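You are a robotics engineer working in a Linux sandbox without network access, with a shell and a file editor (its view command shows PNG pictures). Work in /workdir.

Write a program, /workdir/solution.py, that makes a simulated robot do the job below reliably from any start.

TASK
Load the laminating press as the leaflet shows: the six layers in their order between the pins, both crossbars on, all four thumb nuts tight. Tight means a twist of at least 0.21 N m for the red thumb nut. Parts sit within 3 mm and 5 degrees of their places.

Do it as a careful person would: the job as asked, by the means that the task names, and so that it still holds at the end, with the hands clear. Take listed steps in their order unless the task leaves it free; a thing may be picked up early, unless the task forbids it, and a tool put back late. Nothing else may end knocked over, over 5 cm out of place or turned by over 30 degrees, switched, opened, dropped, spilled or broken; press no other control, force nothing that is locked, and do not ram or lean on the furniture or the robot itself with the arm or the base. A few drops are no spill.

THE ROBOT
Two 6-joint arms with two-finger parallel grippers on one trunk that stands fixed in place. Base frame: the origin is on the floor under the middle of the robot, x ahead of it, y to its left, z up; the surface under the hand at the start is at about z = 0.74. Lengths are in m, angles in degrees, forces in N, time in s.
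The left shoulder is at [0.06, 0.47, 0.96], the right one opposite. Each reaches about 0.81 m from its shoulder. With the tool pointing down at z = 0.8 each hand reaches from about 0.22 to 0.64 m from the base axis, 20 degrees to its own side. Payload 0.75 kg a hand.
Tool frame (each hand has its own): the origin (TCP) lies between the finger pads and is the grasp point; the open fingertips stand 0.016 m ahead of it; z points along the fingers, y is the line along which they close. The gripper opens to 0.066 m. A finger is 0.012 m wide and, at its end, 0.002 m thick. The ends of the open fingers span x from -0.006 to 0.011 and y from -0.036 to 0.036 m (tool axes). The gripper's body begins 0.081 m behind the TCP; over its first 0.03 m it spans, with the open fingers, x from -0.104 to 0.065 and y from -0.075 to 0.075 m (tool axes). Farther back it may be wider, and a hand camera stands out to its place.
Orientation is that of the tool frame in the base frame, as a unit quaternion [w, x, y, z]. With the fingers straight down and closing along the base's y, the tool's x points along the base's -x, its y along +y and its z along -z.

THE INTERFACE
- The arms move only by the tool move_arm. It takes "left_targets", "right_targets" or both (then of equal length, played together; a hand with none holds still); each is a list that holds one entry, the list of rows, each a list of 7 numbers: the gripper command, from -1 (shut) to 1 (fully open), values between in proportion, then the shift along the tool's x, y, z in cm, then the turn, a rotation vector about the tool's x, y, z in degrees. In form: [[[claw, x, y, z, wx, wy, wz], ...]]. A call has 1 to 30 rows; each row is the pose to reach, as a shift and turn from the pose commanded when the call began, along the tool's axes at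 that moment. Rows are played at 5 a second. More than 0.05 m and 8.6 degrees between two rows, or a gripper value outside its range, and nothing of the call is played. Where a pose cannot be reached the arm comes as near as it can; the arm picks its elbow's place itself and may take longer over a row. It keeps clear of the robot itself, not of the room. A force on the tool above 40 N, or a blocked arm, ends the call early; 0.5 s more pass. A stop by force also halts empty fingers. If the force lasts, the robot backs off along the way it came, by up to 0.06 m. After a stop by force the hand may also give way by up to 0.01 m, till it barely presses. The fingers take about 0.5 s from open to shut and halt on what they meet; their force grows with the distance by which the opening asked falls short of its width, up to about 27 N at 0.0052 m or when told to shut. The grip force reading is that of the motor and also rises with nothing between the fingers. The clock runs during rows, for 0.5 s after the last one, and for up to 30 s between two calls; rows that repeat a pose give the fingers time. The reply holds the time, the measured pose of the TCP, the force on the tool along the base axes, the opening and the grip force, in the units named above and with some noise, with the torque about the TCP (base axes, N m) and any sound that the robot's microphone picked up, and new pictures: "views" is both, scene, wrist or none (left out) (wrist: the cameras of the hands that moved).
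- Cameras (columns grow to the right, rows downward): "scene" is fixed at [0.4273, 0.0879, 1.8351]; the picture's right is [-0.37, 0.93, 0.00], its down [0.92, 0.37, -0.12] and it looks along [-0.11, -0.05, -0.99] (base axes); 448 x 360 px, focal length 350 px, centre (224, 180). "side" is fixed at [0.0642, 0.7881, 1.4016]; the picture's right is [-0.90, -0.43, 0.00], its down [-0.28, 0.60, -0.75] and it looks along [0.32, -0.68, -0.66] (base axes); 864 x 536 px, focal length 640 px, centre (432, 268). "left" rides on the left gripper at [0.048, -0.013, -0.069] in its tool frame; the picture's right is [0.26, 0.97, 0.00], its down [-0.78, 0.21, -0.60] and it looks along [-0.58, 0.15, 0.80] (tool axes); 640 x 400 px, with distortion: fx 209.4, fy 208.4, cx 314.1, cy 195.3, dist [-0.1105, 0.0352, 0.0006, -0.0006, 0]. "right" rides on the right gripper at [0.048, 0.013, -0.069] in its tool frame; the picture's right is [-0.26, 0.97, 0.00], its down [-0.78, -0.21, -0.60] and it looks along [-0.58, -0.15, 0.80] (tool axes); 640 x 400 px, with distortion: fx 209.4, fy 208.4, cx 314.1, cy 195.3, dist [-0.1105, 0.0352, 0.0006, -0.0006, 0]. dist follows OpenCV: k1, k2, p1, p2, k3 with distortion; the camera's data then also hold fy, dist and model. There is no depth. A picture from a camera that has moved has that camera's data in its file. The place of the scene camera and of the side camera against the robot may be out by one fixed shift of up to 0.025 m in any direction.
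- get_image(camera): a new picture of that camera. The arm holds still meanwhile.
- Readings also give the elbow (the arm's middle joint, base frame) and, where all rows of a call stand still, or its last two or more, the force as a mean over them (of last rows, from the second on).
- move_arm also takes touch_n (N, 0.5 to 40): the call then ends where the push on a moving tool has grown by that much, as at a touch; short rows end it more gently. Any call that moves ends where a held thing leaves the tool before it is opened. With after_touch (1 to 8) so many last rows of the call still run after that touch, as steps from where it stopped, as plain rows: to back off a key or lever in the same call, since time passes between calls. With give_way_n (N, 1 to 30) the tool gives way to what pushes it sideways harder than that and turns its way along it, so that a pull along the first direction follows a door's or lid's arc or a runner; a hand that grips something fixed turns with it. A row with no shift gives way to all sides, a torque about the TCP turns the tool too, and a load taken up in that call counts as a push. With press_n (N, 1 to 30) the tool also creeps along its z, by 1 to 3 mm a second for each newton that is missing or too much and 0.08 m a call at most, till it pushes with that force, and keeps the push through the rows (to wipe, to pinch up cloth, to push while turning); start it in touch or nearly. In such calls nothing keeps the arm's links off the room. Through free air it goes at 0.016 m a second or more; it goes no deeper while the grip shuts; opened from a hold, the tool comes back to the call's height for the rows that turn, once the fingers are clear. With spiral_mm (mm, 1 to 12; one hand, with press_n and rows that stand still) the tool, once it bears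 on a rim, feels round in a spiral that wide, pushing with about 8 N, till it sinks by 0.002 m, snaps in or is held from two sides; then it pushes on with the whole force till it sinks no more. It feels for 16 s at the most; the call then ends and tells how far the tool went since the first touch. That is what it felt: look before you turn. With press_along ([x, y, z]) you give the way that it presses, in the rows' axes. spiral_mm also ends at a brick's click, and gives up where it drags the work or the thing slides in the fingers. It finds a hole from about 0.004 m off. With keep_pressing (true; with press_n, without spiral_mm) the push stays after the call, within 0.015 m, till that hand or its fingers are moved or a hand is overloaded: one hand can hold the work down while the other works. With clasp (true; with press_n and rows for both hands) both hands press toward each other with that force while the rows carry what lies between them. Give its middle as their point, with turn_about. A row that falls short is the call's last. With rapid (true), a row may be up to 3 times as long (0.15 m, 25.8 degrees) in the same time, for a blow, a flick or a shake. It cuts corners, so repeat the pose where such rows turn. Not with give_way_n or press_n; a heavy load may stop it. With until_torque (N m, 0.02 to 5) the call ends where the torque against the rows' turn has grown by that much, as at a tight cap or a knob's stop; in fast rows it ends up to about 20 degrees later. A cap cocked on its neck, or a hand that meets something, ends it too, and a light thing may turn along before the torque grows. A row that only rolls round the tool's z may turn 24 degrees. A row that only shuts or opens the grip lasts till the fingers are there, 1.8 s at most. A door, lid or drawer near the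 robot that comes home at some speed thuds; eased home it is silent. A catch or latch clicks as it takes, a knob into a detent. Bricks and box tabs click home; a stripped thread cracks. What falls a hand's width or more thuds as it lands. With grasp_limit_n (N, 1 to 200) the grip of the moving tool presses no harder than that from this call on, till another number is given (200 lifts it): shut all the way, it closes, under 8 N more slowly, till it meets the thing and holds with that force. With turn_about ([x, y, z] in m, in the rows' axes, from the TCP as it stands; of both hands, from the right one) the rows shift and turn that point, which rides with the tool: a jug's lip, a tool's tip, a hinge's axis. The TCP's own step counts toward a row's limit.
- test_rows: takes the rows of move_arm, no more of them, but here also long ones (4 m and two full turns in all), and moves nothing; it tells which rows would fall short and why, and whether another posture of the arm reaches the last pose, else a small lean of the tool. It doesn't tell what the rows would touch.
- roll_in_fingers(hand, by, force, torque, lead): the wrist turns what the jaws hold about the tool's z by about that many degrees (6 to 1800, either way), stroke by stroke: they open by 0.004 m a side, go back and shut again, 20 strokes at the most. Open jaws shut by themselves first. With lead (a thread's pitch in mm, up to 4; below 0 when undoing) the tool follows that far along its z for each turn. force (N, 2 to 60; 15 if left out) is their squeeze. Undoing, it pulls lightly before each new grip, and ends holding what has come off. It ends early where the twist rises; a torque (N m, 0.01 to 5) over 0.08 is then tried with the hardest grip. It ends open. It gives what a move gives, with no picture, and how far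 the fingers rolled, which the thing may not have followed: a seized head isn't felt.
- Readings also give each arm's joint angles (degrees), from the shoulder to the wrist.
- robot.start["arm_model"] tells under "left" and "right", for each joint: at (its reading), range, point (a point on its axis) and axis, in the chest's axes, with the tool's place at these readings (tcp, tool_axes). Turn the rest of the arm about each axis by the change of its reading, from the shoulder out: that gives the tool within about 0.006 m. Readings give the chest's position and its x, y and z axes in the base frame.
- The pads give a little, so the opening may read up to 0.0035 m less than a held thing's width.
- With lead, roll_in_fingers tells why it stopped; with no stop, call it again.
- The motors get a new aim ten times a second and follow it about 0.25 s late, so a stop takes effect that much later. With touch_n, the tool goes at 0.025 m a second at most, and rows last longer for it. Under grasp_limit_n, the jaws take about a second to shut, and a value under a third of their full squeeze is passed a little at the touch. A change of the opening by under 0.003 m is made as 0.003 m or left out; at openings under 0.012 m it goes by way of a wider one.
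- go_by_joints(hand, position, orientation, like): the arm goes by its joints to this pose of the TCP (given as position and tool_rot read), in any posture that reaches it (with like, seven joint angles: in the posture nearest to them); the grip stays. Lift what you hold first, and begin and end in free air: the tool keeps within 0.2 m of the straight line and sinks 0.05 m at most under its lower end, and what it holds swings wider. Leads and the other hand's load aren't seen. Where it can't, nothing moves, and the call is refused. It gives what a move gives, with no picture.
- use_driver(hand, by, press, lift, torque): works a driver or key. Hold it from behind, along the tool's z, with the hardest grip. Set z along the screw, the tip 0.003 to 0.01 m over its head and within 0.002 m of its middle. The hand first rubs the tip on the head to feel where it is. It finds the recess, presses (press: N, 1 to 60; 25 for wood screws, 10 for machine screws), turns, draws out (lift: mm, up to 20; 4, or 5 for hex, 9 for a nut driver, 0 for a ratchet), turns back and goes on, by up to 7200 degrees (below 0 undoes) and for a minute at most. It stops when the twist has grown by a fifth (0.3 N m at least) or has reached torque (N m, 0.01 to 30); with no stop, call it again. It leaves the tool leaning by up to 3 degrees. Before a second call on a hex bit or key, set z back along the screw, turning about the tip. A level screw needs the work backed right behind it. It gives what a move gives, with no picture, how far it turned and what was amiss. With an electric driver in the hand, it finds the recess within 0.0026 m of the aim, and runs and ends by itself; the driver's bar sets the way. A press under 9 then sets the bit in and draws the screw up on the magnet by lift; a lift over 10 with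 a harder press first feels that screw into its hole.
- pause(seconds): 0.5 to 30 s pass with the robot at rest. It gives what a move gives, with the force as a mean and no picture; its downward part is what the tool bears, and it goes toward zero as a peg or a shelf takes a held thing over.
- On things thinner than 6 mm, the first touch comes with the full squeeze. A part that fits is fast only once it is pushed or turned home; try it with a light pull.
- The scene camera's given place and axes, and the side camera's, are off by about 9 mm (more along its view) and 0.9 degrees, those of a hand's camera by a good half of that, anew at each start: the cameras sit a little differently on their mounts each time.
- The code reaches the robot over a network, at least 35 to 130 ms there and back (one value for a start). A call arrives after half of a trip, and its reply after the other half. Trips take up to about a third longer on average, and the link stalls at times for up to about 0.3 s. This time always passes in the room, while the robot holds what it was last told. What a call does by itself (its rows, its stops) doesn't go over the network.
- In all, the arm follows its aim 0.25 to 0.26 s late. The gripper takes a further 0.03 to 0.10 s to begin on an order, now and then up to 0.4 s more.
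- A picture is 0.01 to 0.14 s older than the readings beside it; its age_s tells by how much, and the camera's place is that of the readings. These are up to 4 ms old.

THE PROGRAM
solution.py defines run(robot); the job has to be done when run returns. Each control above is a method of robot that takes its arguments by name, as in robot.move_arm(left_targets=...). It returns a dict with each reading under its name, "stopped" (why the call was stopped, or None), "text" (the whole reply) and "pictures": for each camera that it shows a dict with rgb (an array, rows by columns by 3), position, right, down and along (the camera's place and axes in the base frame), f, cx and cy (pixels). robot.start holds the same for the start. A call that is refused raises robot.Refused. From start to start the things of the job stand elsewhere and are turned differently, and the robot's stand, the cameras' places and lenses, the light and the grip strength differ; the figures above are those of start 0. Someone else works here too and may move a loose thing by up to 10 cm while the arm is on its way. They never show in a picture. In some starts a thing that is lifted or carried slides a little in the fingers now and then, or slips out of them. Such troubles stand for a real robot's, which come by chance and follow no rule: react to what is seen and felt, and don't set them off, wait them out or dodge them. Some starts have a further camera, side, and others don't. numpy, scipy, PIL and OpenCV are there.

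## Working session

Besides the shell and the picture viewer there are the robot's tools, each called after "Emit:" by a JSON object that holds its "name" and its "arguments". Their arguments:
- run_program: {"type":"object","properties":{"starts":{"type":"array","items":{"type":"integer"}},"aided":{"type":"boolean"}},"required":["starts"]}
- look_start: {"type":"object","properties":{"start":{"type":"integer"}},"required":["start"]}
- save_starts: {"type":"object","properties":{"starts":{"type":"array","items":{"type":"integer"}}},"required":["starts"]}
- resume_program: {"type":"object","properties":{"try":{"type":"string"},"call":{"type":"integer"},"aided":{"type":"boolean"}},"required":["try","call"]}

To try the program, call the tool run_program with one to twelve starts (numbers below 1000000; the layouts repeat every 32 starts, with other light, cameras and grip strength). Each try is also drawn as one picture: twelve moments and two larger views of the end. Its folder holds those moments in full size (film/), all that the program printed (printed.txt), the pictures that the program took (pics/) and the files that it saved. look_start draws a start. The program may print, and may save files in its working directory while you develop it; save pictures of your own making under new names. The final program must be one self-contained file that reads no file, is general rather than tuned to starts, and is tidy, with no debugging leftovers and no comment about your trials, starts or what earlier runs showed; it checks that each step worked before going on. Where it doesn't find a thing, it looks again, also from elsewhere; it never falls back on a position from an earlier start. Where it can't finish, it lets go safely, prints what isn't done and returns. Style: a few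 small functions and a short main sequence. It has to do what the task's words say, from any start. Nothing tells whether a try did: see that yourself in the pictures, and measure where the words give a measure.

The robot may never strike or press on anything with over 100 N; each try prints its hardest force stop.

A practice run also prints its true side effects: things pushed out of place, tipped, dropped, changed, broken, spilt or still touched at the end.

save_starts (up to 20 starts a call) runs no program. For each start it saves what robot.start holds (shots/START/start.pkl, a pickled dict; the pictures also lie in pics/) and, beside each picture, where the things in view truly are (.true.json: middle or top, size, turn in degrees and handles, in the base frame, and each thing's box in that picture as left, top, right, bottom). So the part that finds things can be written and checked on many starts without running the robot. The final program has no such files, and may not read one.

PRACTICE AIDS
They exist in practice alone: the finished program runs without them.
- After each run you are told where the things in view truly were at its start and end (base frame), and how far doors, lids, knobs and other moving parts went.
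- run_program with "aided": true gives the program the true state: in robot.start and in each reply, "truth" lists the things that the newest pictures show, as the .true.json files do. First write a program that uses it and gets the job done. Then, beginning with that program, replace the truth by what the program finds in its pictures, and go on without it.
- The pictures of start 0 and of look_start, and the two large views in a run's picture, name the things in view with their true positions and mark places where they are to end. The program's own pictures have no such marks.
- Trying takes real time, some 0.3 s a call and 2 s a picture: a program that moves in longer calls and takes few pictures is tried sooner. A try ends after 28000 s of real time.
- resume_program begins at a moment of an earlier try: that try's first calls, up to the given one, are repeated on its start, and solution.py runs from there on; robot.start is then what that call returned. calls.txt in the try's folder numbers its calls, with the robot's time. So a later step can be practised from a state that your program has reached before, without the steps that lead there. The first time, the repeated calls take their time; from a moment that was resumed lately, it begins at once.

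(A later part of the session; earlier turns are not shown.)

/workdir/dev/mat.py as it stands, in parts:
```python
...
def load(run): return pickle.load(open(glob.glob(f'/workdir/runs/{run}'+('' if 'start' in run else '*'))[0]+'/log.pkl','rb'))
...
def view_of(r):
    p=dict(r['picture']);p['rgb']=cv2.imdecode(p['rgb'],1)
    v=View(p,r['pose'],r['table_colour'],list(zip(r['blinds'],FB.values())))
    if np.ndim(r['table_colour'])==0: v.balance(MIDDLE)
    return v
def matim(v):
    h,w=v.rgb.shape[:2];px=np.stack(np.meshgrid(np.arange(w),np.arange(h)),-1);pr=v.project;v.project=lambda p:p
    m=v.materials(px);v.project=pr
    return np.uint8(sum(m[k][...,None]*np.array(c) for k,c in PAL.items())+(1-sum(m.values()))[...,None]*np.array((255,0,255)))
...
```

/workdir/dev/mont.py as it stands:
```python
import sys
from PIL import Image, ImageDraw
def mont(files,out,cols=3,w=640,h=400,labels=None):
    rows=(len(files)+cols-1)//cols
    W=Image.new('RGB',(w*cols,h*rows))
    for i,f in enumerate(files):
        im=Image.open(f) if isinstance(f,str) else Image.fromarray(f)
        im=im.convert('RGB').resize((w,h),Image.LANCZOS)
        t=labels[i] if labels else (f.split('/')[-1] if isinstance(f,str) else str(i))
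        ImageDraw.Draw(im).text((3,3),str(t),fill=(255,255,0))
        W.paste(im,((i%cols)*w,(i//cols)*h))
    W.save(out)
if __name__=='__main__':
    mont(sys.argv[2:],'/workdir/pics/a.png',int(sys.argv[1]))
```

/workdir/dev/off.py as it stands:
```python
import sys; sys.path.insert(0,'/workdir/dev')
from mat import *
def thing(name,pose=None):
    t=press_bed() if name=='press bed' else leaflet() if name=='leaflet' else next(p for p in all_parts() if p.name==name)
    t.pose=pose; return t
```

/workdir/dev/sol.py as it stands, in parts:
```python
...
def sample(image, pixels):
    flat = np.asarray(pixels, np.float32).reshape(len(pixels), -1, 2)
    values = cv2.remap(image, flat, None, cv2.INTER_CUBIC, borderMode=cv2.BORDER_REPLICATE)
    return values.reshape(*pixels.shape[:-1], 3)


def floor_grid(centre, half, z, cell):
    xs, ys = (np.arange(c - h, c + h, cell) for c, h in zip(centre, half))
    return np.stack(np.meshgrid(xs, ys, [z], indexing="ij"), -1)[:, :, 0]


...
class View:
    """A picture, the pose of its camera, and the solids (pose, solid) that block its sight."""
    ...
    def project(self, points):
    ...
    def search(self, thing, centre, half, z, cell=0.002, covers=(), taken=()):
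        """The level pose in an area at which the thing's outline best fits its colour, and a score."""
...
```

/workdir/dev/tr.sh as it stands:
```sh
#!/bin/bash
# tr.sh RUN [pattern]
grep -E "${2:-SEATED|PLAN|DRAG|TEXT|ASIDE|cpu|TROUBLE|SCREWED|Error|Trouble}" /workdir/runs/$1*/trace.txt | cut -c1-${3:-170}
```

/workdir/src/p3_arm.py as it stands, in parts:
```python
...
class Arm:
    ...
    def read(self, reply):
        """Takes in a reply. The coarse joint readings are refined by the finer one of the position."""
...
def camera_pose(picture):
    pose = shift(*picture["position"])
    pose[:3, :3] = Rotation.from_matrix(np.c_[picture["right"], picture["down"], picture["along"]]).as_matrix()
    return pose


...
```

```bash
cd /workdir; cat runs/022_start5/trace.txt | cut -c1-220 | sed -n 1,60p
```

```text
7 v0: scene bed <0.3706 -0.0075 0.7873 y91.5 t0.0> 0.6527 0.9343
7 v0: scene cork pad <0.4530 -0.2720 0.7590 y93.0 t0.0> 0.6678
7 v0: scene green backing strip <0.2880 -0.2750 0.7560 y93.0 t0.0> 0.5822
7 v0: scene plywood core <0.3420 0.2770 0.7690 y75.0 t0.0> 0.8115
7 v0: scene white laminate strip <0.2700 0.3130 0.7560 y87.0 t0.0> 0.8889
7 v0: scene cork pad <0.4320 0.3100 0.7590 y90.0 t0.0> 0.6489
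7 v0: scene black caul <0.3030 -0.3560 0.7720 y69.0 t0.0> 0.6666
7 v0: scene crossbar <0.5690 -0.0720 0.7580 y99.0 t0.0> 0.7368
7 v0: scene crossbar <0.4910 0.0990 0.7580 y99.0 t0.0> 0.5723
7 v0: scene thumb nut <0.6120 0.1330 0.7580 y0.0 t0.0> 0.786
7 v0: scene thumb nut <0.5820 -0.1820 0.7580 y0.0 t0.0> 0.7836
7 v0: scene thumb nut <0.6420 0.3220 0.7580 y0.0 t0.0> 0.7256
7 v0: scene thumb nut <0.5670 -0.3740 0.7580 y0.0 t0.0> 0.6532
10 v1: calib left 0.88 [-0.0134 0.0308 0.0078 4.19 1.78 2.53] 0.9925
12 v2: calib left 0.89 [-0.0006 0.0002 0.0006 0.25 0.0483 -0.0449] 0.9548
14 v3: calib left 0.88 [0.0002 -0.0005 -0.0005 -0.11 0.017 0.0459] 0.887
16 v4: calib left 0.85 [-0.0002 0.0003 -0. 0.24 0.0046 -0.14] 0.887
18 v5: calib left 0.89 [-0.0006 0.0002 -0. -0.0816 0.0936 -0.0134] 0.887
20 v6: calib left 0.88 [-0.0001 -0.0004 -0.0004 0.0122 -0.22 0.0808] 0.887
20 v6: bias [1.08 -0.036 0.18 -3.93 -0.79 -0.65] [0.0117 0.0029 -0.0024] [0. 0.0001 0. 0.0434 -0.0056 0.]
26 v7: calib right 0.79 [-0.0013 0.0232 -0.0019 3.42 -1.96 1.51] 0.9923
28 v8: calib right 0.85 [0.0017 0.0003 0.0004 0.29 0.19 0.0519] 0.9078
30 v9: calib right 0.87 [-0.0001 -0.0013 0.0002 -0.21 0.0374 -0.0112] 0.8935
32 v10: calib right 0.73 [0. -0.0001 0.0003 0.34 0.0235 0.11] 0.8935
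34 v11: calib right 0.85 [-0.0001 0.0003 0.0002 -0.0092 -0.0672 -0.0728] 0.8935
36 v12: calib right 0.86 [0.0004 -0.0001 0.0001 0.27 -0.18 0.11] 0.8935
36 v12: bias [1.38 0.18 0.12 -3.62 -0.71 3.18] [0.0155 0.0096 -0.0001] [0.0001 -0.0001 -0.0001 -0.0103 -0.0606 -0.0333]
41 v13:   measure plywood core <0.3430 0.2800 0.7690 y75.0 t0.0> 0.4165 <0.3433 0.2794 0.7667 y75.9 t0.0> 1 <0.3434 0.2794 0.7672 y75.9 t1.1> 1 [([0.33, 0.272, 0.761], 76.0, 0)]
41 v13:   measure cork pad <0.4310 0.3110 0.7590 y90.0 t0.0> 0.7608 <0.4302 0.3112 0.7568 y88.8 t0.1> 0.9879 <0.4302 0.3111 0.7567 y88.8 t0.6> 0.9879 [([0.416, 0.304, 0.756], -91.0, 0)]
41 v13: PLAN cork pad left 0.3933 0.5658 99 None None
43 v14:   measure plywood core <0.3423 0.2784 0.7667 y75.0 t0.0> 0.4426 <0.3436 0.2789 0.7668 y76.1 t0.0> 1 <0.3436 0.2788 0.7668 y76.1 t0.5> 1 [([0.33, 0.272, 0.761], 76.0, 0)]
43 v14:   measure cork pad <0.4312 0.3122 0.7568 y90.0 t0.0> 0.7531 <0.4303 0.3112 0.7561 y89.0 t0.2> 0.9969 <0.4303 0.3109 0.7560 y89.0 t0.6> 0.997 [([0.416, 0.304, 0.756], -91.0, 0)]
43 v14: ASIDE cork pad <0.5220 0.3120 0.7450 y90.0 t0.0> 99
43 v14: TROUBLE the cork pad cannot be gripped
46 v15: scene bed <0.3706 -0.0074 0.7713 y91.5 t0.0> 0.7088 0.9373
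48 v16:   measure plywood core <0.3430 0.2780 0.7690 y75.0 t0.0> 0.4022 <0.3431 0.2792 0.7665 y75.9 t0.1> 1 <0.3433 0.2792 0.7672 y76.0 t1.4> 1 [([0.33, 0.272, 0.761], 76.0, 0)]
48 v16:   measure cork pad <0.4310 0.3110 0.7590 y90.0 t0.0> 0.7644 <0.4300 0.3111 0.7563 y88.8 t0.1> 0.9911 <0.4300 0.3109 0.7562 y88.8 t0.9> 0.9941 [([0.416, 0.304, 0.756], -91.0, 0)]
48 v16: PLAN cork pad left 0.3932 0.5657 99 None None
50 v17:   measure plywood core <0.3421 0.2802 0.7665 y75.0 t0.0> 0.4028 <0.3430 0.2796 0.7664 y76.0 t0.0> 1 <0.3431 0.2795 0.7666 y76.0 t1.1> 1 [([0.33, 0.272, 0.761], 76.0, 0)]
50 v17:   measure cork pad <0.4310 0.3121 0.7563 y90.0 t0.0> 0.7309 <0.4298 0.3115 0.7565 y88.8 t0.0> 0.9881 <0.4298 0.3114 0.7565 y88.8 t0.3> 0.9908 [([0.416, 0.304, 0.756], -91.0, 0)]
50 v17: ASIDE cork pad <0.5220 0.3120 0.7450 y90.0 t0.0> 99
50 v17: TROUBLE the cork pad cannot be gripped
53 v18: scene bed <0.3706 -0.0075 0.7711 y91.5 t0.0> 0.7118 0.9364
53 v18: scene thumb nut <0.5820 -0.1820 0.7580 y0.0 t0.0> 0.7904
53 v18: scene thumb nut <0.6120 0.1330 0.7580 y0.0 t0.0> 0.7676
55 v19:   measure plywood core <0.3430 0.2780 0.7690 y75.0 t0.0> 0.4116 <0.3431 0.2791 0.7666 y76.0 t0.1> 1 <0.3433 0.2791 0.7672 y76.0 t1.3> 1 [([0.33, 0.272, 0.761], 76.0, 0)]
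55 v19:   measure cork pad <0.4310 0.3110 0.7590 y90.0 t0.0> 0.7485 <0.4299 0.3111 0.7566 y88.9 t0.1> 0.9972 <0.4299 0.3110 0.7566 y88.9 t0.5> 0.9972 [([0.416, 0.304, 0.756], -91.0, 0)]
55 v19: PLAN cork pad left 0.3931 0.5658 99 None None
57 v20:   measure plywood core <0.3421 0.2801 0.7666 y75.0 t0.0> 0.4115 <0.3431 0.2794 0.7664 y75.9 t0.0> 1 <0.3432 0.2794 0.7668 y75.9 t1.1> 1 [([0.33, 0.272, 0.761], 76.0, 0)]
57 v20:   measure cork pad <0.4309 0.3121 0.7566 y90.0 t0.0> 0.7566 <0.4299 0.3112 0.7564 y88.8 t0.1> 0.9816 <0.4299 0.3111 0.7563 y88.8 t0.2> 0.9847 [([0.416, 0.304, 0.756], -91.0, 0)]
57 v20: ASIDE cork pad <0.5200 0.3120 0.7450 y90.0 t0.0> 99
57 v20: TROUBLE the cork pad cannot be gripped
60 v21: scene bed <0.3707 -0.0074 0.7708 y91.6 t0.0> 0.7169 0.9333
62 v22:   measure plywood core <0.3430 0.2780 0.7690 y75.0 t0.0> 0.4036 <0.3433 0.2794 0.7666 y76.0 t0.1> 1 <0.3434 0.2793 0.7672 y76.0 t1.3> 1 [([0.33, 0.272, 0.761], 76.0, 0)]
62 v22:   measure cork pad <0.4310 0.3110 0.7590 y90.0 t0.0> 0.7592 <0.4302 0.3113 0.7563 y88.9 t0.2> 0.9944 <0.4301 0.3111 0.7562 y89.0 t0.9> 1 [([0.416, 0.304, 0.756], -91.0, 0)]
62 v22: PLAN cork pad left 0.3932 0.5657 99 None None
64 v23:   measure plywood core <0.3423 0.2804 0.7666 y75.0 t0.0> 0.4266 <0.3432 0.2795 0.7668 y75.9 t0.0> 1 <0.3433 0.2794 0.7666 y75.9 t1.0> 1 [([0.33, 0.272, 0.761], 76.0, 0)]
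64 v23:   measure cork pad <0.4312 0.3123 0.7563 y90.0 t0.0> 0.7622 <0.4301 0.3115 0.7564 y88.8 t0.1> 0.9822 <0.4301 0.3113 0.7562 y88.9 t0.7> 0.9853 [([0.416, 0.304, 0.756], -91.0, 0)]
64 v23: ASIDE cork pad <0.5200 0.3120 0.7450 y90.0 t0.0> 99
64 v23: TROUBLE the cork pad cannot be gripped
```

```bash
cd /workdir && cat dev/mat.py; ls runs/022_start5; du -sh runs; df -h . | tail -1
```

```text
"""mat.py run view.. : picture and its materials"""
import pickle,cv2,numpy as np,sys,glob
sys.path.insert(0,'/workdir/dev')
from sol import *
from mont import mont
PAL=dict(table=(128,128,128),floor=(90,140,200),robot=(0,0,90),black=(0,0,0),white=(255,255,255),green=(0,200,0),plywood=(255,255,0),tan=(255,140,0),brown=(120,50,0),red=(255,0,0))
def load(run): return pickle.load(open(glob.glob(f'/workdir/runs/{run}'+('' if 'start' in run else '*'))[0]+'/log.pkl','rb'))
FB={s:finger_blind(s) for s in(-1,1)}
def view_of(r):
    p=dict(r['picture']);p['rgb']=cv2.imdecode(p['rgb'],1)
    v=View(p,r['pose'],r['table_colour'],list(zip(r['blinds'],FB.values())))
    if np.ndim(r['table_colour'])==0: v.balance(MIDDLE)
    return v
def matim(v):
    h,w=v.rgb.shape[:2];px=np.stack(np.meshgrid(np.arange(w),np.arange(h)),-1);pr=v.project;v.project=lambda p:p
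    m=v.materials(px);v.project=pr
    return np.uint8(sum(m[k][...,None]*np.array(c) for k,c in PAL.items())+(1-sum(m.values()))[...,None]*np.array((255,0,255)))
if __name__=='__main__':
    V=load(sys.argv[1])['views'];ims=[]
    for i in sys.argv[2:]:
        v=view_of(V[int(i)]);ims+=[v.picture['rgb'],matim(v)];print(v.table_colour)
        for f in V[int(i)]['fits']: print(f['name'],np.median(v.colours(apply(f['pose'],floor_grid((0,0),(.012,.012),0,.002))).reshape(-1,3),0))
    mont(ims,'/workdir/pics/a.png',2,600,600*ims[0].shape[0]//ims[0].shape[1])
calls.txt
film
film.png
log.pkl
pics
printed.txt
solution.py
trace.txt
1.3G	runs
/dev/vda        252G  3.1G   79G   4% /
```

```bash
cd /workdir && python3 - <<'E'
import sys; sys.path.insert(0,'dev')
from off import *
ims=[]
for run in ['022_start5','022_start8','022_start10','022_start11']:
    import re
    t=open(f'runs/{run}/trace.txt').read()
    i=int(re.search(r'v(\d+): PLAN cork pad \w+ \S+ \S+ 99',t).group(1))
    v=view_of(load(run)['views'][i]); ims+=[v.picture['rgb'][60:300,140:500],matim(v)[60:300,140:500]]
mont(ims,'/workdir/pics/a.png',4,400,267)
E
```

```text
Traceback (most recent call last):
  File "<stdin>", line 8, in <module>
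  File "/workdir/dev/mat.py", line 17, in matim
    return np.uint8(sum(m[k][...,None]*np.array(c) for k,c in PAL.items())+(1-sum(m.values()))[...,None]*np.array((255,0,255)))
                    ~~~^^^^^^^^^^^^^^^^^^^^^^^^^^^^^^^^^^^^^^^^^^^^^^^^^^^
  File "/workdir/dev/mat.py", line 17, in <genexpr>
    return np.uint8(sum(m[k][...,None]*np.array(c) for k,c in PAL.items())+(1-sum(m.values()))[...,None]*np.array((255,0,255)))
                        ~^^^
KeyError: 'robot'
```

View /workdir/pics/a.png

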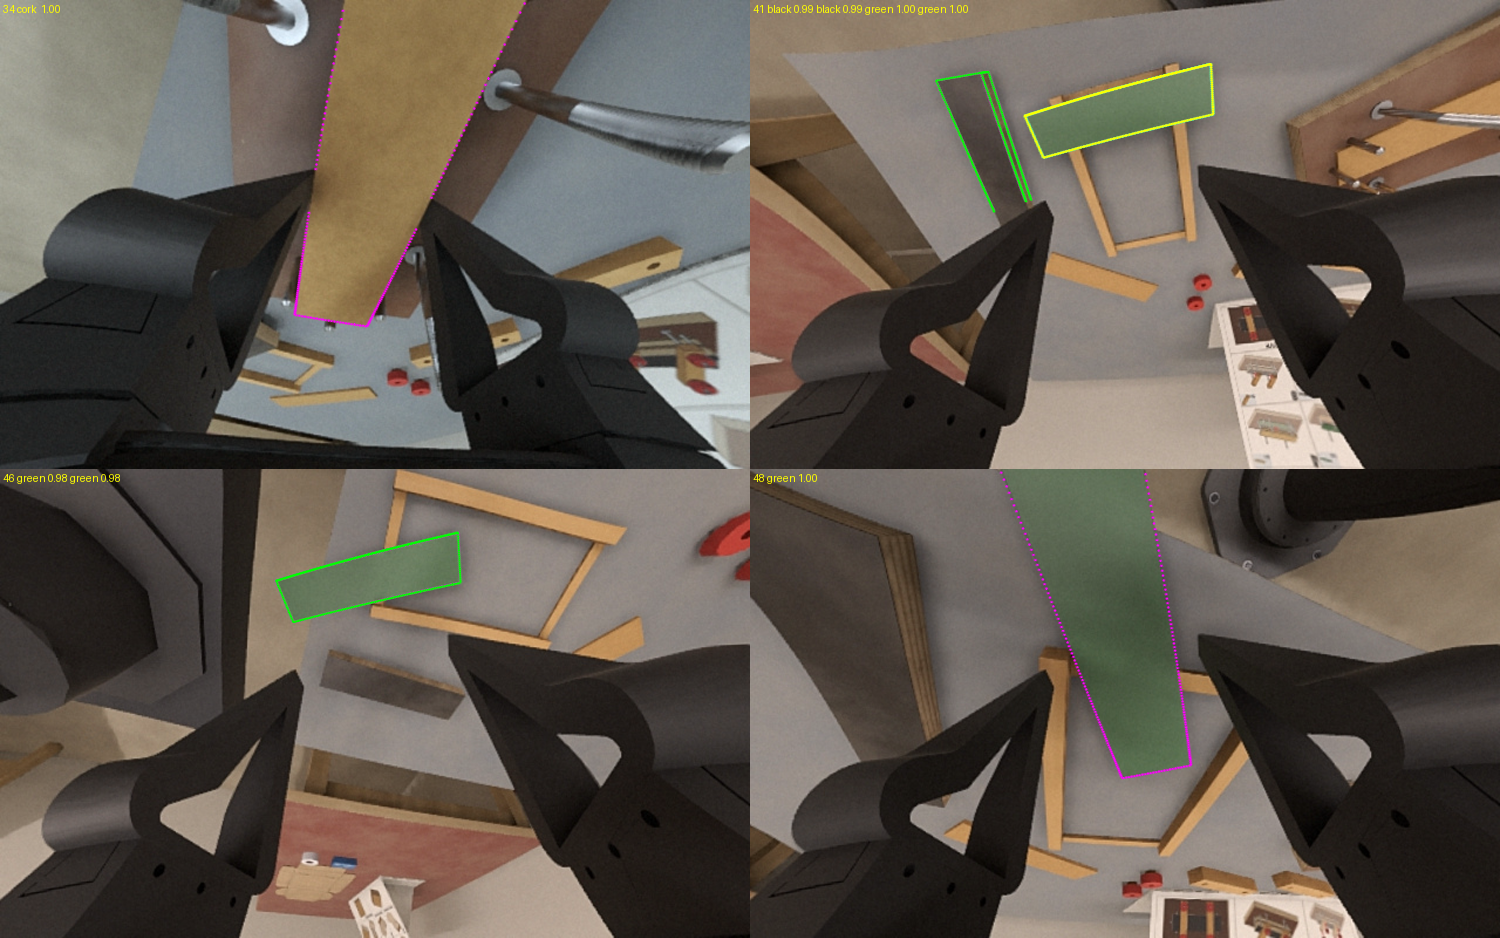

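```bash
cd /workdir && sed -i 's/for k,c in PAL.items())/for k,c in PAL.items() if k in m)/' dev/mat.py && python3 - <<'E'
import sys; sys.path.insert(0,'dev')
from off import *
ims=[]
for run in ['022_start5','022_start8','022_start10','022_start11']:
    import re
    t=open(f'runs/{run}/trace.txt').read()
    i=int(re.search(r'v(\d+): PLAN cork pad \w+ \S+ \S+ 99',t).group(1))
    v=view_of(load(run)['views'][i]); ims+=[v.picture['rgb'][0:200,170:470],matim(v)[0:200,170:470]]
mont(ims,'/workdir/pics/a.png',4,400,267)
E
```

```text
(no output)
```

View /workdir/pics/a.png

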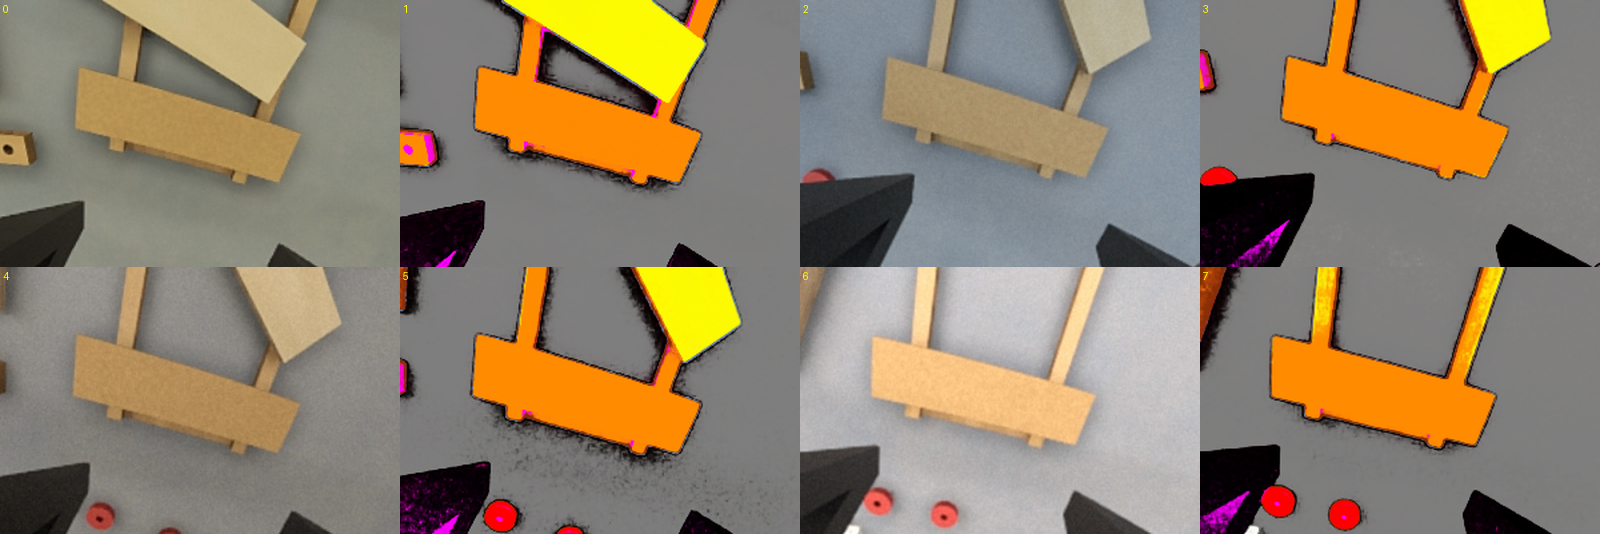

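```bash
cd /workdir && for s in 1 2 4 5 6 7 8 9 10 11 12 13; do echo "== $s"; dev/tr.sh 022_start$s/ 'TEXT|TROUBLE' 150 2>/dev/null| uniq -f2 | head -14; done 2>&1 | grep -v "No such" | head -150
```

```text
== 1
== 2
== 4
== 5
== 6
== 7
== 8
== 9
== 10
== 11
== 12
== 13
```

```bash
cd /workdir && sed -i 's#/workdir/runs/$1\*/trace.txt#/workdir/runs/$1/trace.txt#' dev/tr.sh; for s in 1 2 4 5 6 7 8 9 10 11 12 13; do echo "== $s"; dev/tr.sh 022_start$s 'TEXT|TROUBLE' 150 | uniq -f2 | head -14; done
```

```text
== 1
173 v38: TROUBLE the green backing strip cannot be gripped
== 2
97 v25:   TEXT move_arm stopped in row 6 (right hand): the held thing left the tool; the commanded pose is now the measured one
97 v25: TROUBLE the right arm was stopped on its way
200 v50:   TEXT move_arm stopped in row 4 (left hand): the held thing left the tool; the commanded pose is now the measured one
200 v50: TROUBLE the left arm was stopped on its way
344 v83: TROUBLE the crossbar cannot be gripped
== 4
90 v27: TROUBLE the green backing strip cannot be gripped
207 v49: TROUBLE the plywood core cannot be gripped
== 5
43 v14: TROUBLE the cork pad cannot be gripped
== 6
332 v84: TROUBLE the press bed is not where it was
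== 7
120 v26: TROUBLE the cork pad cannot be gripped
301 v66:   TEXT move_arm stopped in row 18 (left hand): the held thing left the tool; the commanded pose is now the measured one
301 v66: TROUBLE the left arm was stopped on its way
310 v69: TROUBLE the white laminate strip cannot be gripped
== 8
64 v17: TROUBLE the cork pad cannot be gripped
98 v29:   TEXT move_arm stopped in row 6 (left hand): the held thing left the tool; the commanded pose is now the measured one
98 v29: TROUBLE the left arm was stopped on its way
109 v32: TROUBLE the cork pad cannot be gripped
== 9
173 v40: TROUBLE the green backing strip cannot be gripped
631 v141:   TEXT move_arm right hand out of reach, approached as far as the arm can: row 1 (row 1: the arm can't take that pose from this posture; sho
== 10
44 v14: TROUBLE the cork pad cannot be gripped
89 v25:   TEXT move_arm heard: thud | stopped in row 10 (left hand): the held thing left the tool; the commanded pose is now the measured one
89 v25: TROUBLE the left arm was stopped on its way
158 v37: TROUBLE the cork pad cannot be gripped
== 11
204 v53: TROUBLE the cork pad cannot be gripped
== 12
40 v14: TROUBLE the cork pad cannot be gripped
274 v70: TROUBLE no black caul is in sight
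== 13
286 v72: TROUBLE the crossbar is not where it was
335 v83: TROUBLE the crossbar sits badly in the fingers
447 v101: TROUBLE the crossbar does not go in
943 v187:   TEXT move_arm stopped in row 2 (left hand): the held thing left the tool; the commanded pose is now the measured one
943 v187: TROUBLE the left wrist was stopped
```

```bash
cd /workdir && cat > dev/slips.py <<'E'
import sys,glob,pickle,numpy as np
for p in sorted(glob.glob(f'/workdir/runs/{sys.argv[1]}*/log.pkl')):
    L=pickle.load(open(p,'rb'))['log']
    for i,(n,kw,r) in enumerate(L):
        if 'left the tool' in r['text']:
            side='left' if 'left_targets' in kw else 'right'
            j=i
            while j>0 and not (L[j][1].get('grasp_limit_n')): j-=1
            print(p.split('/')[-2],i,side,'since grip %.1f s'%(r['time_s']-L[j][2]['time_s']),'calls',i-j,'from',L[j][2][side+'_position'],'at',r[side+'_position'],'open',L[i-1][2][side+'_opening'],r[side+'_opening'],'lim',L[j][1]['grasp_limit_n'])
E
python3 dev/slips.py 02
```

```text
020_start3 47 left since grip 5.9 s calls 1 from [0.4239, 0.0753, 0.8172] at [0.3553, 0.0795, 0.8151] open 0.0073 0.0 lim 200
020_start3 125 right since grip 11.4 s calls 3 from [0.3651, -0.0364, 0.8172] at [0.2797, -0.014, 0.8134] open 0.0 0.0 lim 200
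021_start2 93 right since grip 5.4 s calls 2 from [0.6017, -0.4167, 0.756] at [0.6021, -0.4168, 0.9022] open 0.0493 0.0255 lim 12Traceback (most recent call last):
  File "/workdir/dev/slips.py", line 9, in <module>
    print(p.split('/')[-2],i,side,'since grip %.1f s'%(r['time_s']-L[j][2]['time_s']),'calls',i-j,'from',L[j][2][side+'_position'],'at',r[side+'_position'],'open',L[i-1][2][side+'_opening'],r[side+'_opening'],'lim',L[j][1]['grasp_limit_n'])
                                                                                                                                                                   ~~~~~~~~~^^^^^^^^^^^^^^^^^
KeyError: 'right_opening'
```

```bash
cd /workdir && cat > dev/scn.py <<'E'
"""scn.py run:view ... : crops of scene views (first scene view at or after that view) or hand views (h suffix)"""
import sys; sys.path.insert(0,'/workdir/dev')
import pickle,cv2,numpy as np
from mont import mont
ims=[];lab=[];C={}
opt=dict(x.split('=') for x in sys.argv[1:] if '=' in x)
for a in sys.argv[1:]:
    if '=' in a: continue
    run,i=a.split(':')
    if run not in C: C={run:pickle.load(open(f'/workdir/runs/{run}/log.pkl','rb'))['views']}
    V=C[run];hand=i.endswith('h');i=int(i.rstrip('h'))
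    if not hand:
        S=[k for k in range(len(V)) if V[k]['pose'][2,3]>1.5]
        i=next((k for k in S if k>=i),S[-1]) if i>=0 else S[i]
    im=cv2.imdecode(V[i]['picture']['rgb'],1)
    if not hand:
        from sol import View,floor_grid,sample
        p=dict(V[i]['picture']);p['rgb']=im;v=View(p,V[i]['pose'])
        im=np.uint8(np.clip(sample(np.float32(im),v.project(floor_grid((0.47,0),(.36,.58),.755,.002)))[::-1,::-1],0,255))
    ims.append(np.ascontiguousarray(im));lab.append(f'{run} {i}')
c=int(opt.get('c',3));W=1560//c
mont(ims,'/workdir/pics/a.png',c,W,W*5//8,lab)
E
python3 dev/scn.py 022_start1:38 022_start2:25 022_start2:50 022_start2:83 022_start4:49 022_start7:66 022_start8:29 022_start10:25 022_start12:70
```

```text
(no output)
```

View /workdir/pics/a.png

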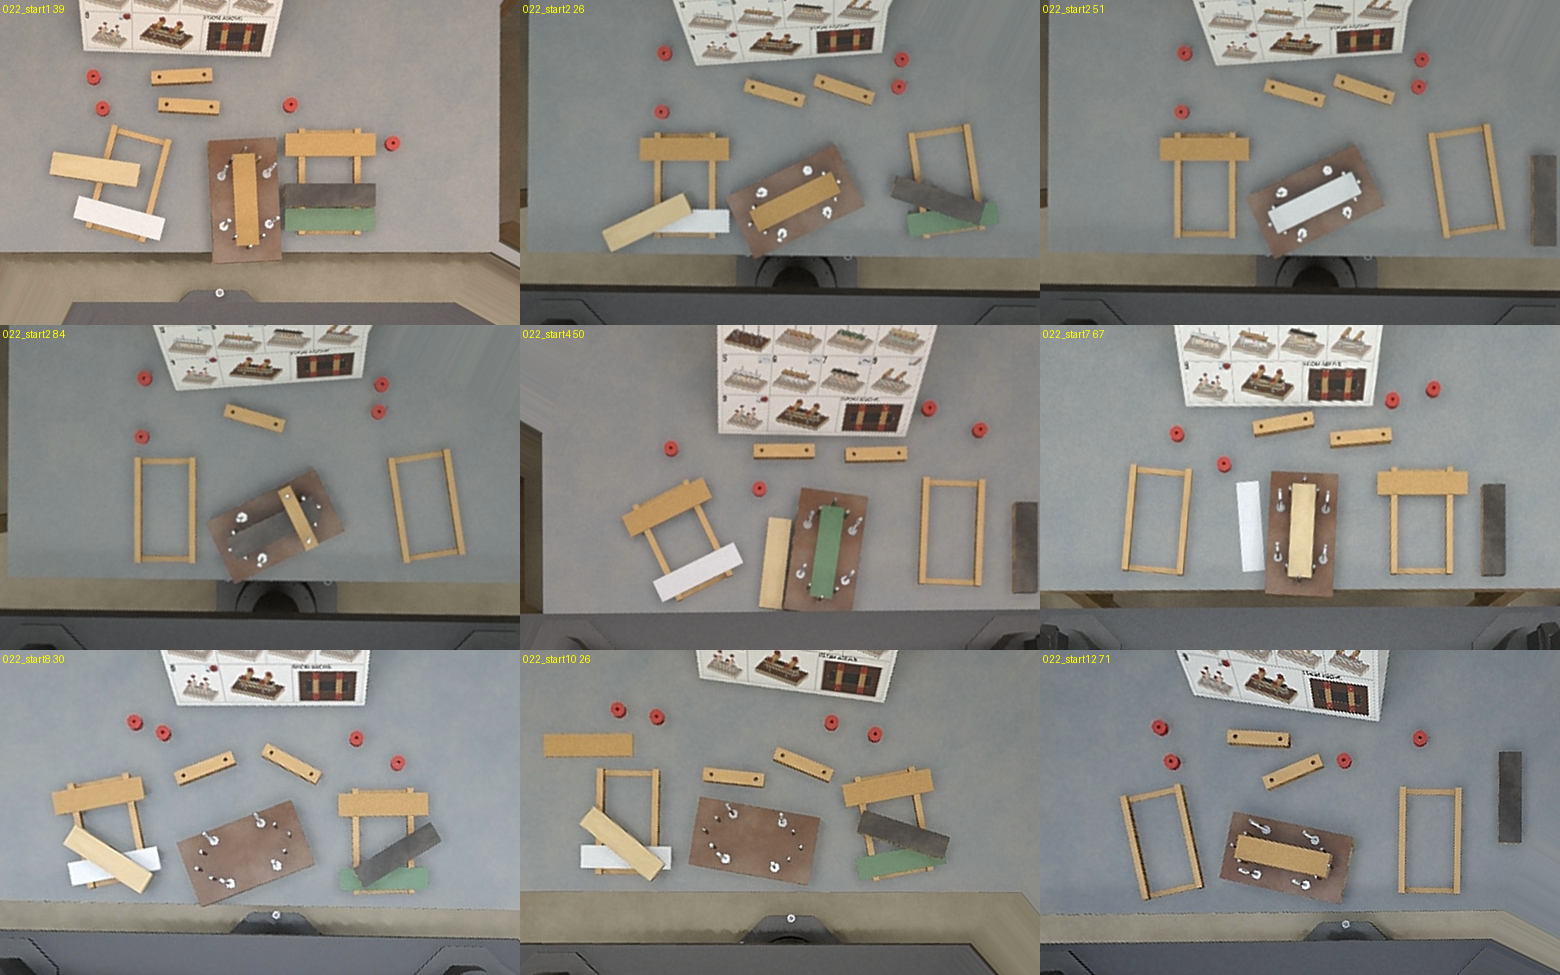

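```bash
cd /workdir && sed -i "s/L\[i-1\]\[2\]\[side+'_opening'\]/L[j][2][side+'_opening']/" dev/slips.py; python3 dev/slips.py 02 | tail -n +3; for s in 1 2 4 6 7 9 12 13; do echo "== $s"; dev/tr.sh 022_start$s 'DRAG|ASIDE' 150 | uniq -f2 | head -6; done
```

```text
021_start2 93 right since grip 5.4 s calls 2 from [0.6017, -0.4167, 0.756] at [0.6021, -0.4168, 0.9022] open 0.0493 0.0255 lim 12
021_start2 195 right since grip 7.9 s calls 4 from [0.3283, -0.3627, 0.7659] at [0.3636, -0.4488, 0.9015] open 0.0493 0.0255 lim 12
022_start10 88 left since grip 5.2 s calls 2 from [0.6198, 0.4404, 0.756] at [0.62, 0.4408, 0.8992] open 0.0496 0.0194 lim 12
022_start13 942 left since grip 4.2 s calls 3 from [0.3935, 0.02, 0.8592] at [0.3837, 0.011, 0.859] open 0.029 0.0 lim 200
022_start2 96 right since grip 1.9 s calls 1 from [0.3727, -0.3247, 0.7795] at [0.3729, -0.3251, 0.798] open 0.0493 0.0 lim 200
022_start2 199 left since grip 19.2 s calls 11 from [0.3174, 0.2232, 0.7666] at [0.3632, -0.0253, 0.8245] open 0.0493 0.0306 lim 12
022_start7 300 left since grip 9.5 s calls 4 from [0.3155, 0.3126, 0.7674] at [0.3688, 0.0365, 0.9022] open 0.0493 0.0286 lim 12
022_start8 97 left since grip 5.1 s calls 2 from [0.4749, 0.3367, 0.7646] at [0.4737, 0.3381, 0.8669] open 0.0493 0.0226 lim 12
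== 1
44 v14: ASIDE cork pad <0.5380 0.4880 0.7450 y120.0 t0.0> 3.644
100 v26: DRAGGED left [-0.012 -0.0208 0.] <0.4228 0.0645 0.7702 y2.4 t0.2> <0.4101 0.0461 0.7703 y0.9 t0.1> 1.219
122 v29: DRAGGED right [-0.0085 -0.0085 0.] <0.4107 0.0459 0.7705 y0.8 t0.0> <0.4026 0.0376 0.7701 y1.5 t0.1> 1.203
144 v32: DRAGGED right [-0.0085 -0.0085 0.] <0.4028 0.0373 0.7705 y1.5 t0.0> <0.3935 0.0269 0.7702 y1.9 t0.1> 1.184
164 v35: DRAGGED left [-0.0104 0.006 0.] <0.3940 0.0261 0.7705 y1.8 t0.0> <0.3826 0.0346 0.7705 y2.9 t0.1> 1.178
173 v38: ASIDE green backing strip <0.4020 -0.3640 0.7420 y150.0 t0.0> 99
== 2
56 v14: DRAGGED left [-0.072 0. 0.] <0.4486 -0.0509 0.7705 y97.0 t0.0> <0.3829 -0.0343 0.7703 y115.6 t0.1> 1.128
89 v24: ASIDE black caul <0.3880 -0.5440 0.7580 y0.0 t0.0> 0.09231
108 v28: ASIDE black caul <0.3860 -0.5440 0.7580 y0.0 t0.0> 0.09032
344 v83: ASIDE crossbar <0.6160 0.3140 0.7580 y150.0 t0.0> 99
== 4
66 v21: ASIDE black caul <0.3360 -0.5480 0.7580 y0.0 t0.0> 0.08178
90 v27: ASIDE green backing strip <0.3240 -0.6280 0.7420 y0.0 t0.0> 99
136 v37: DRAGGED right [-0.0124 0.0464 0.] <0.3631 -0.1551 0.7705 y-1.5 t0.1> <0.3402 -0.1148 0.7709 y-12.1 t0.2> 1.238
158 v40: DRAGGED right [-0.0116 0.0031 0.] <0.3396 -0.1155 0.7705 y-12.1 t0.0> <0.3341 -0.1139 0.7708 y-10.2 t0.2> 1.232
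178 v43: DRAGGED right [-0.0104 0.006 0.] <0.3339 -0.1146 0.7705 y-10.3 t0.0> <0.3227 -0.1011 0.7709 y-8.4 t0.2> 1.208
198 v46: DRAGGED right [-0.0058 0.0016 0.] <0.3225 -0.1017 0.7705 y-8.5 t0.0> <0.3217 -0.1012 0.7708 y-8.0 t0.2> 1.207
== 6
51 v14: DRAGGED right [-0.0093 -0.0348 0.] <0.4037 0.0656 0.7705 y174.1 t0.0> <0.3866 0.0364 0.7700 y-177.3 t0.0> 1.145
73 v17: DRAGGED right [-0.0085 -0.0085 0.] <0.3863 0.0361 0.7705 y-177.3 t0.0> <0.3779 0.0265 0.7703 y-177.3 t0.0> 1.127
81 v20: ASIDE cork pad <0.5860 -0.3140 0.7450 y90.0 t0.0> 1.278
126 v32: ASIDE black caul <0.4780 -0.4660 0.7580 y0.0 t0.0> 0.1346
== 7
51 v14: DRAGGED right [-0.018 0.0312 0.] <0.4064 -0.0672 0.7705 y176.8 t0.0> <0.3850 -0.0356 0.7703 y178.8 t0.1> 1.183
71 v17: DRAGGED left [-0.0085 0.0085 0.] <0.3853 -0.0354 0.7705 y178.7 t0.0> <0.3769 -0.0253 0.7707 y178.2 t0.1> 1.164
91 v20: DRAGGED left [-0.0085 0.0085 0.] <0.3765 -0.0252 0.7705 y178.1 t0.0> <0.3685 -0.0149 0.7704 y177.4 t0.1> 1.144
111 v23: DRAGGED left [-0.0085 0.0085 0.] <0.3691 -0.0146 0.7705 y177.4 t0.0> <0.3605 -0.0047 0.7705 y177.1 t0.1> 1.125
120 v26: ASIDE cork pad <0.5700 0.4260 0.7450 y120.0 t0.0> 99
127 v29: ASIDE cork pad <0.5700 0.4240 0.7450 y120.0 t0.0> 5.619
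== 9
84 v23: DRAGGED left [-0.0594 -0.0594 0.] <0.4141 0.1297 0.7703 y85.9 t0.1> <0.3453 0.0695 0.7697 y86.3 t0.2> 1.182
104 v26: DRAGGED left [-0.009 -0.0156 0.] <0.3447 0.0698 0.7705 y86.3 t0.0> <0.3268 0.0506 0.7692 y87.4 t0.2> 1.144
124 v29: DRAGGED left [-0.006 0. 0.] <0.3264 0.0509 0.7705 y87.6 t0.0> <0.3234 0.0527 0.7692 y88.9 t0.0> 1.144
144 v32: DRAGGED right [-0.0042 -0.0042 0.] <0.3238 0.0528 0.7705 y89.1 t0.0> <0.3192 0.0478 0.7697 y89.5 t0.2> 1.134
153 v35: ASIDE black caul <0.4020 -0.3620 0.7580 y30.0 t0.0> 0.1376
173 v40: ASIDE green backing strip <0.4500 -0.4260 0.7420 y30.0 t0.0> 99
== 12
40 v14: ASIDE cork pad <0.5700 -0.3980 0.7450 y60.0 t0.0> 99
47 v17: ASIDE cork pad <0.5700 -0.3980 0.7450 y60.0 t0.0> 3.024
92 v29: ASIDE black caul <0.5040 -0.4680 0.7580 y0.0 t0.0> 0.1788
180 v49: DRAGGED left [-0.0085 0.0085 0.] <0.4005 0.0102 0.7702 y81.4 t0.1> <0.3923 0.0204 0.7704 y82.3 t0.1> 1.152
200 v52: DRAGGED left [-0.0085 0.0085 0.] <0.3926 0.0208 0.7705 y82.2 t0.0> <0.3836 0.0313 0.7704 y83.2 t0.1> 1.133
220 v55: DRAGGED right [-0.018 0. 0.] <0.3837 0.0316 0.7705 y83.0 t0.0> <0.3669 0.0255 0.7706 y78.0 t0.1> 1.122
== 13
68 v21: ASIDE black caul <0.3400 -0.4840 0.7580 y0.0 t0.0> 0.08414
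89 v26: ASIDE green backing strip <0.5120 -0.4860 0.7420 y60.0 t0.0> 3.571
171 v45: DRAGGED right [-0.0464 0.0124 0.] <0.4149 -0.0304 0.7702 y86.0 t0.0> <0.3757 -0.0305 0.7703 y69.3 t0.1> 1.149
191 v48: DRAGGED right [-0.0364 0.021 0.] <0.3754 -0.0313 0.7705 y69.3 t0.0> <0.3420 -0.0211 0.7698 y55.9 t0.1> 1.122
601 v135: DRAGGED left [-0.0127 0.0127 0.] <0.3417 -0.0212 0.7704 y55.9 t0.2> <0.3346 -0.0106 0.7705 y61.5 t0.1> 1.122
```

```bash
cd /workdir && python3 - <<'E'
import sys; sys.path.insert(0,'dev')
from off import *
ims=[];lab=[]
for s in range(32):
    st=pickle.load(open(f'shots/{s}/start.pkl','rb'));p=st['pictures']['scene'];v=View(p,camera_pose(p))
    im=np.uint8(np.clip(sample(np.float32(p['rgb']),v.project(floor_grid((0.47,0),(.3,.58),.755,.003)))[::-1,::-1],0,255))
    ims.append(np.ascontiguousarray(im));lab.append(str(s))
mont(ims,'/workdir/pics/a.png',4,390,202,lab)
E
```

```text
(no output)
```

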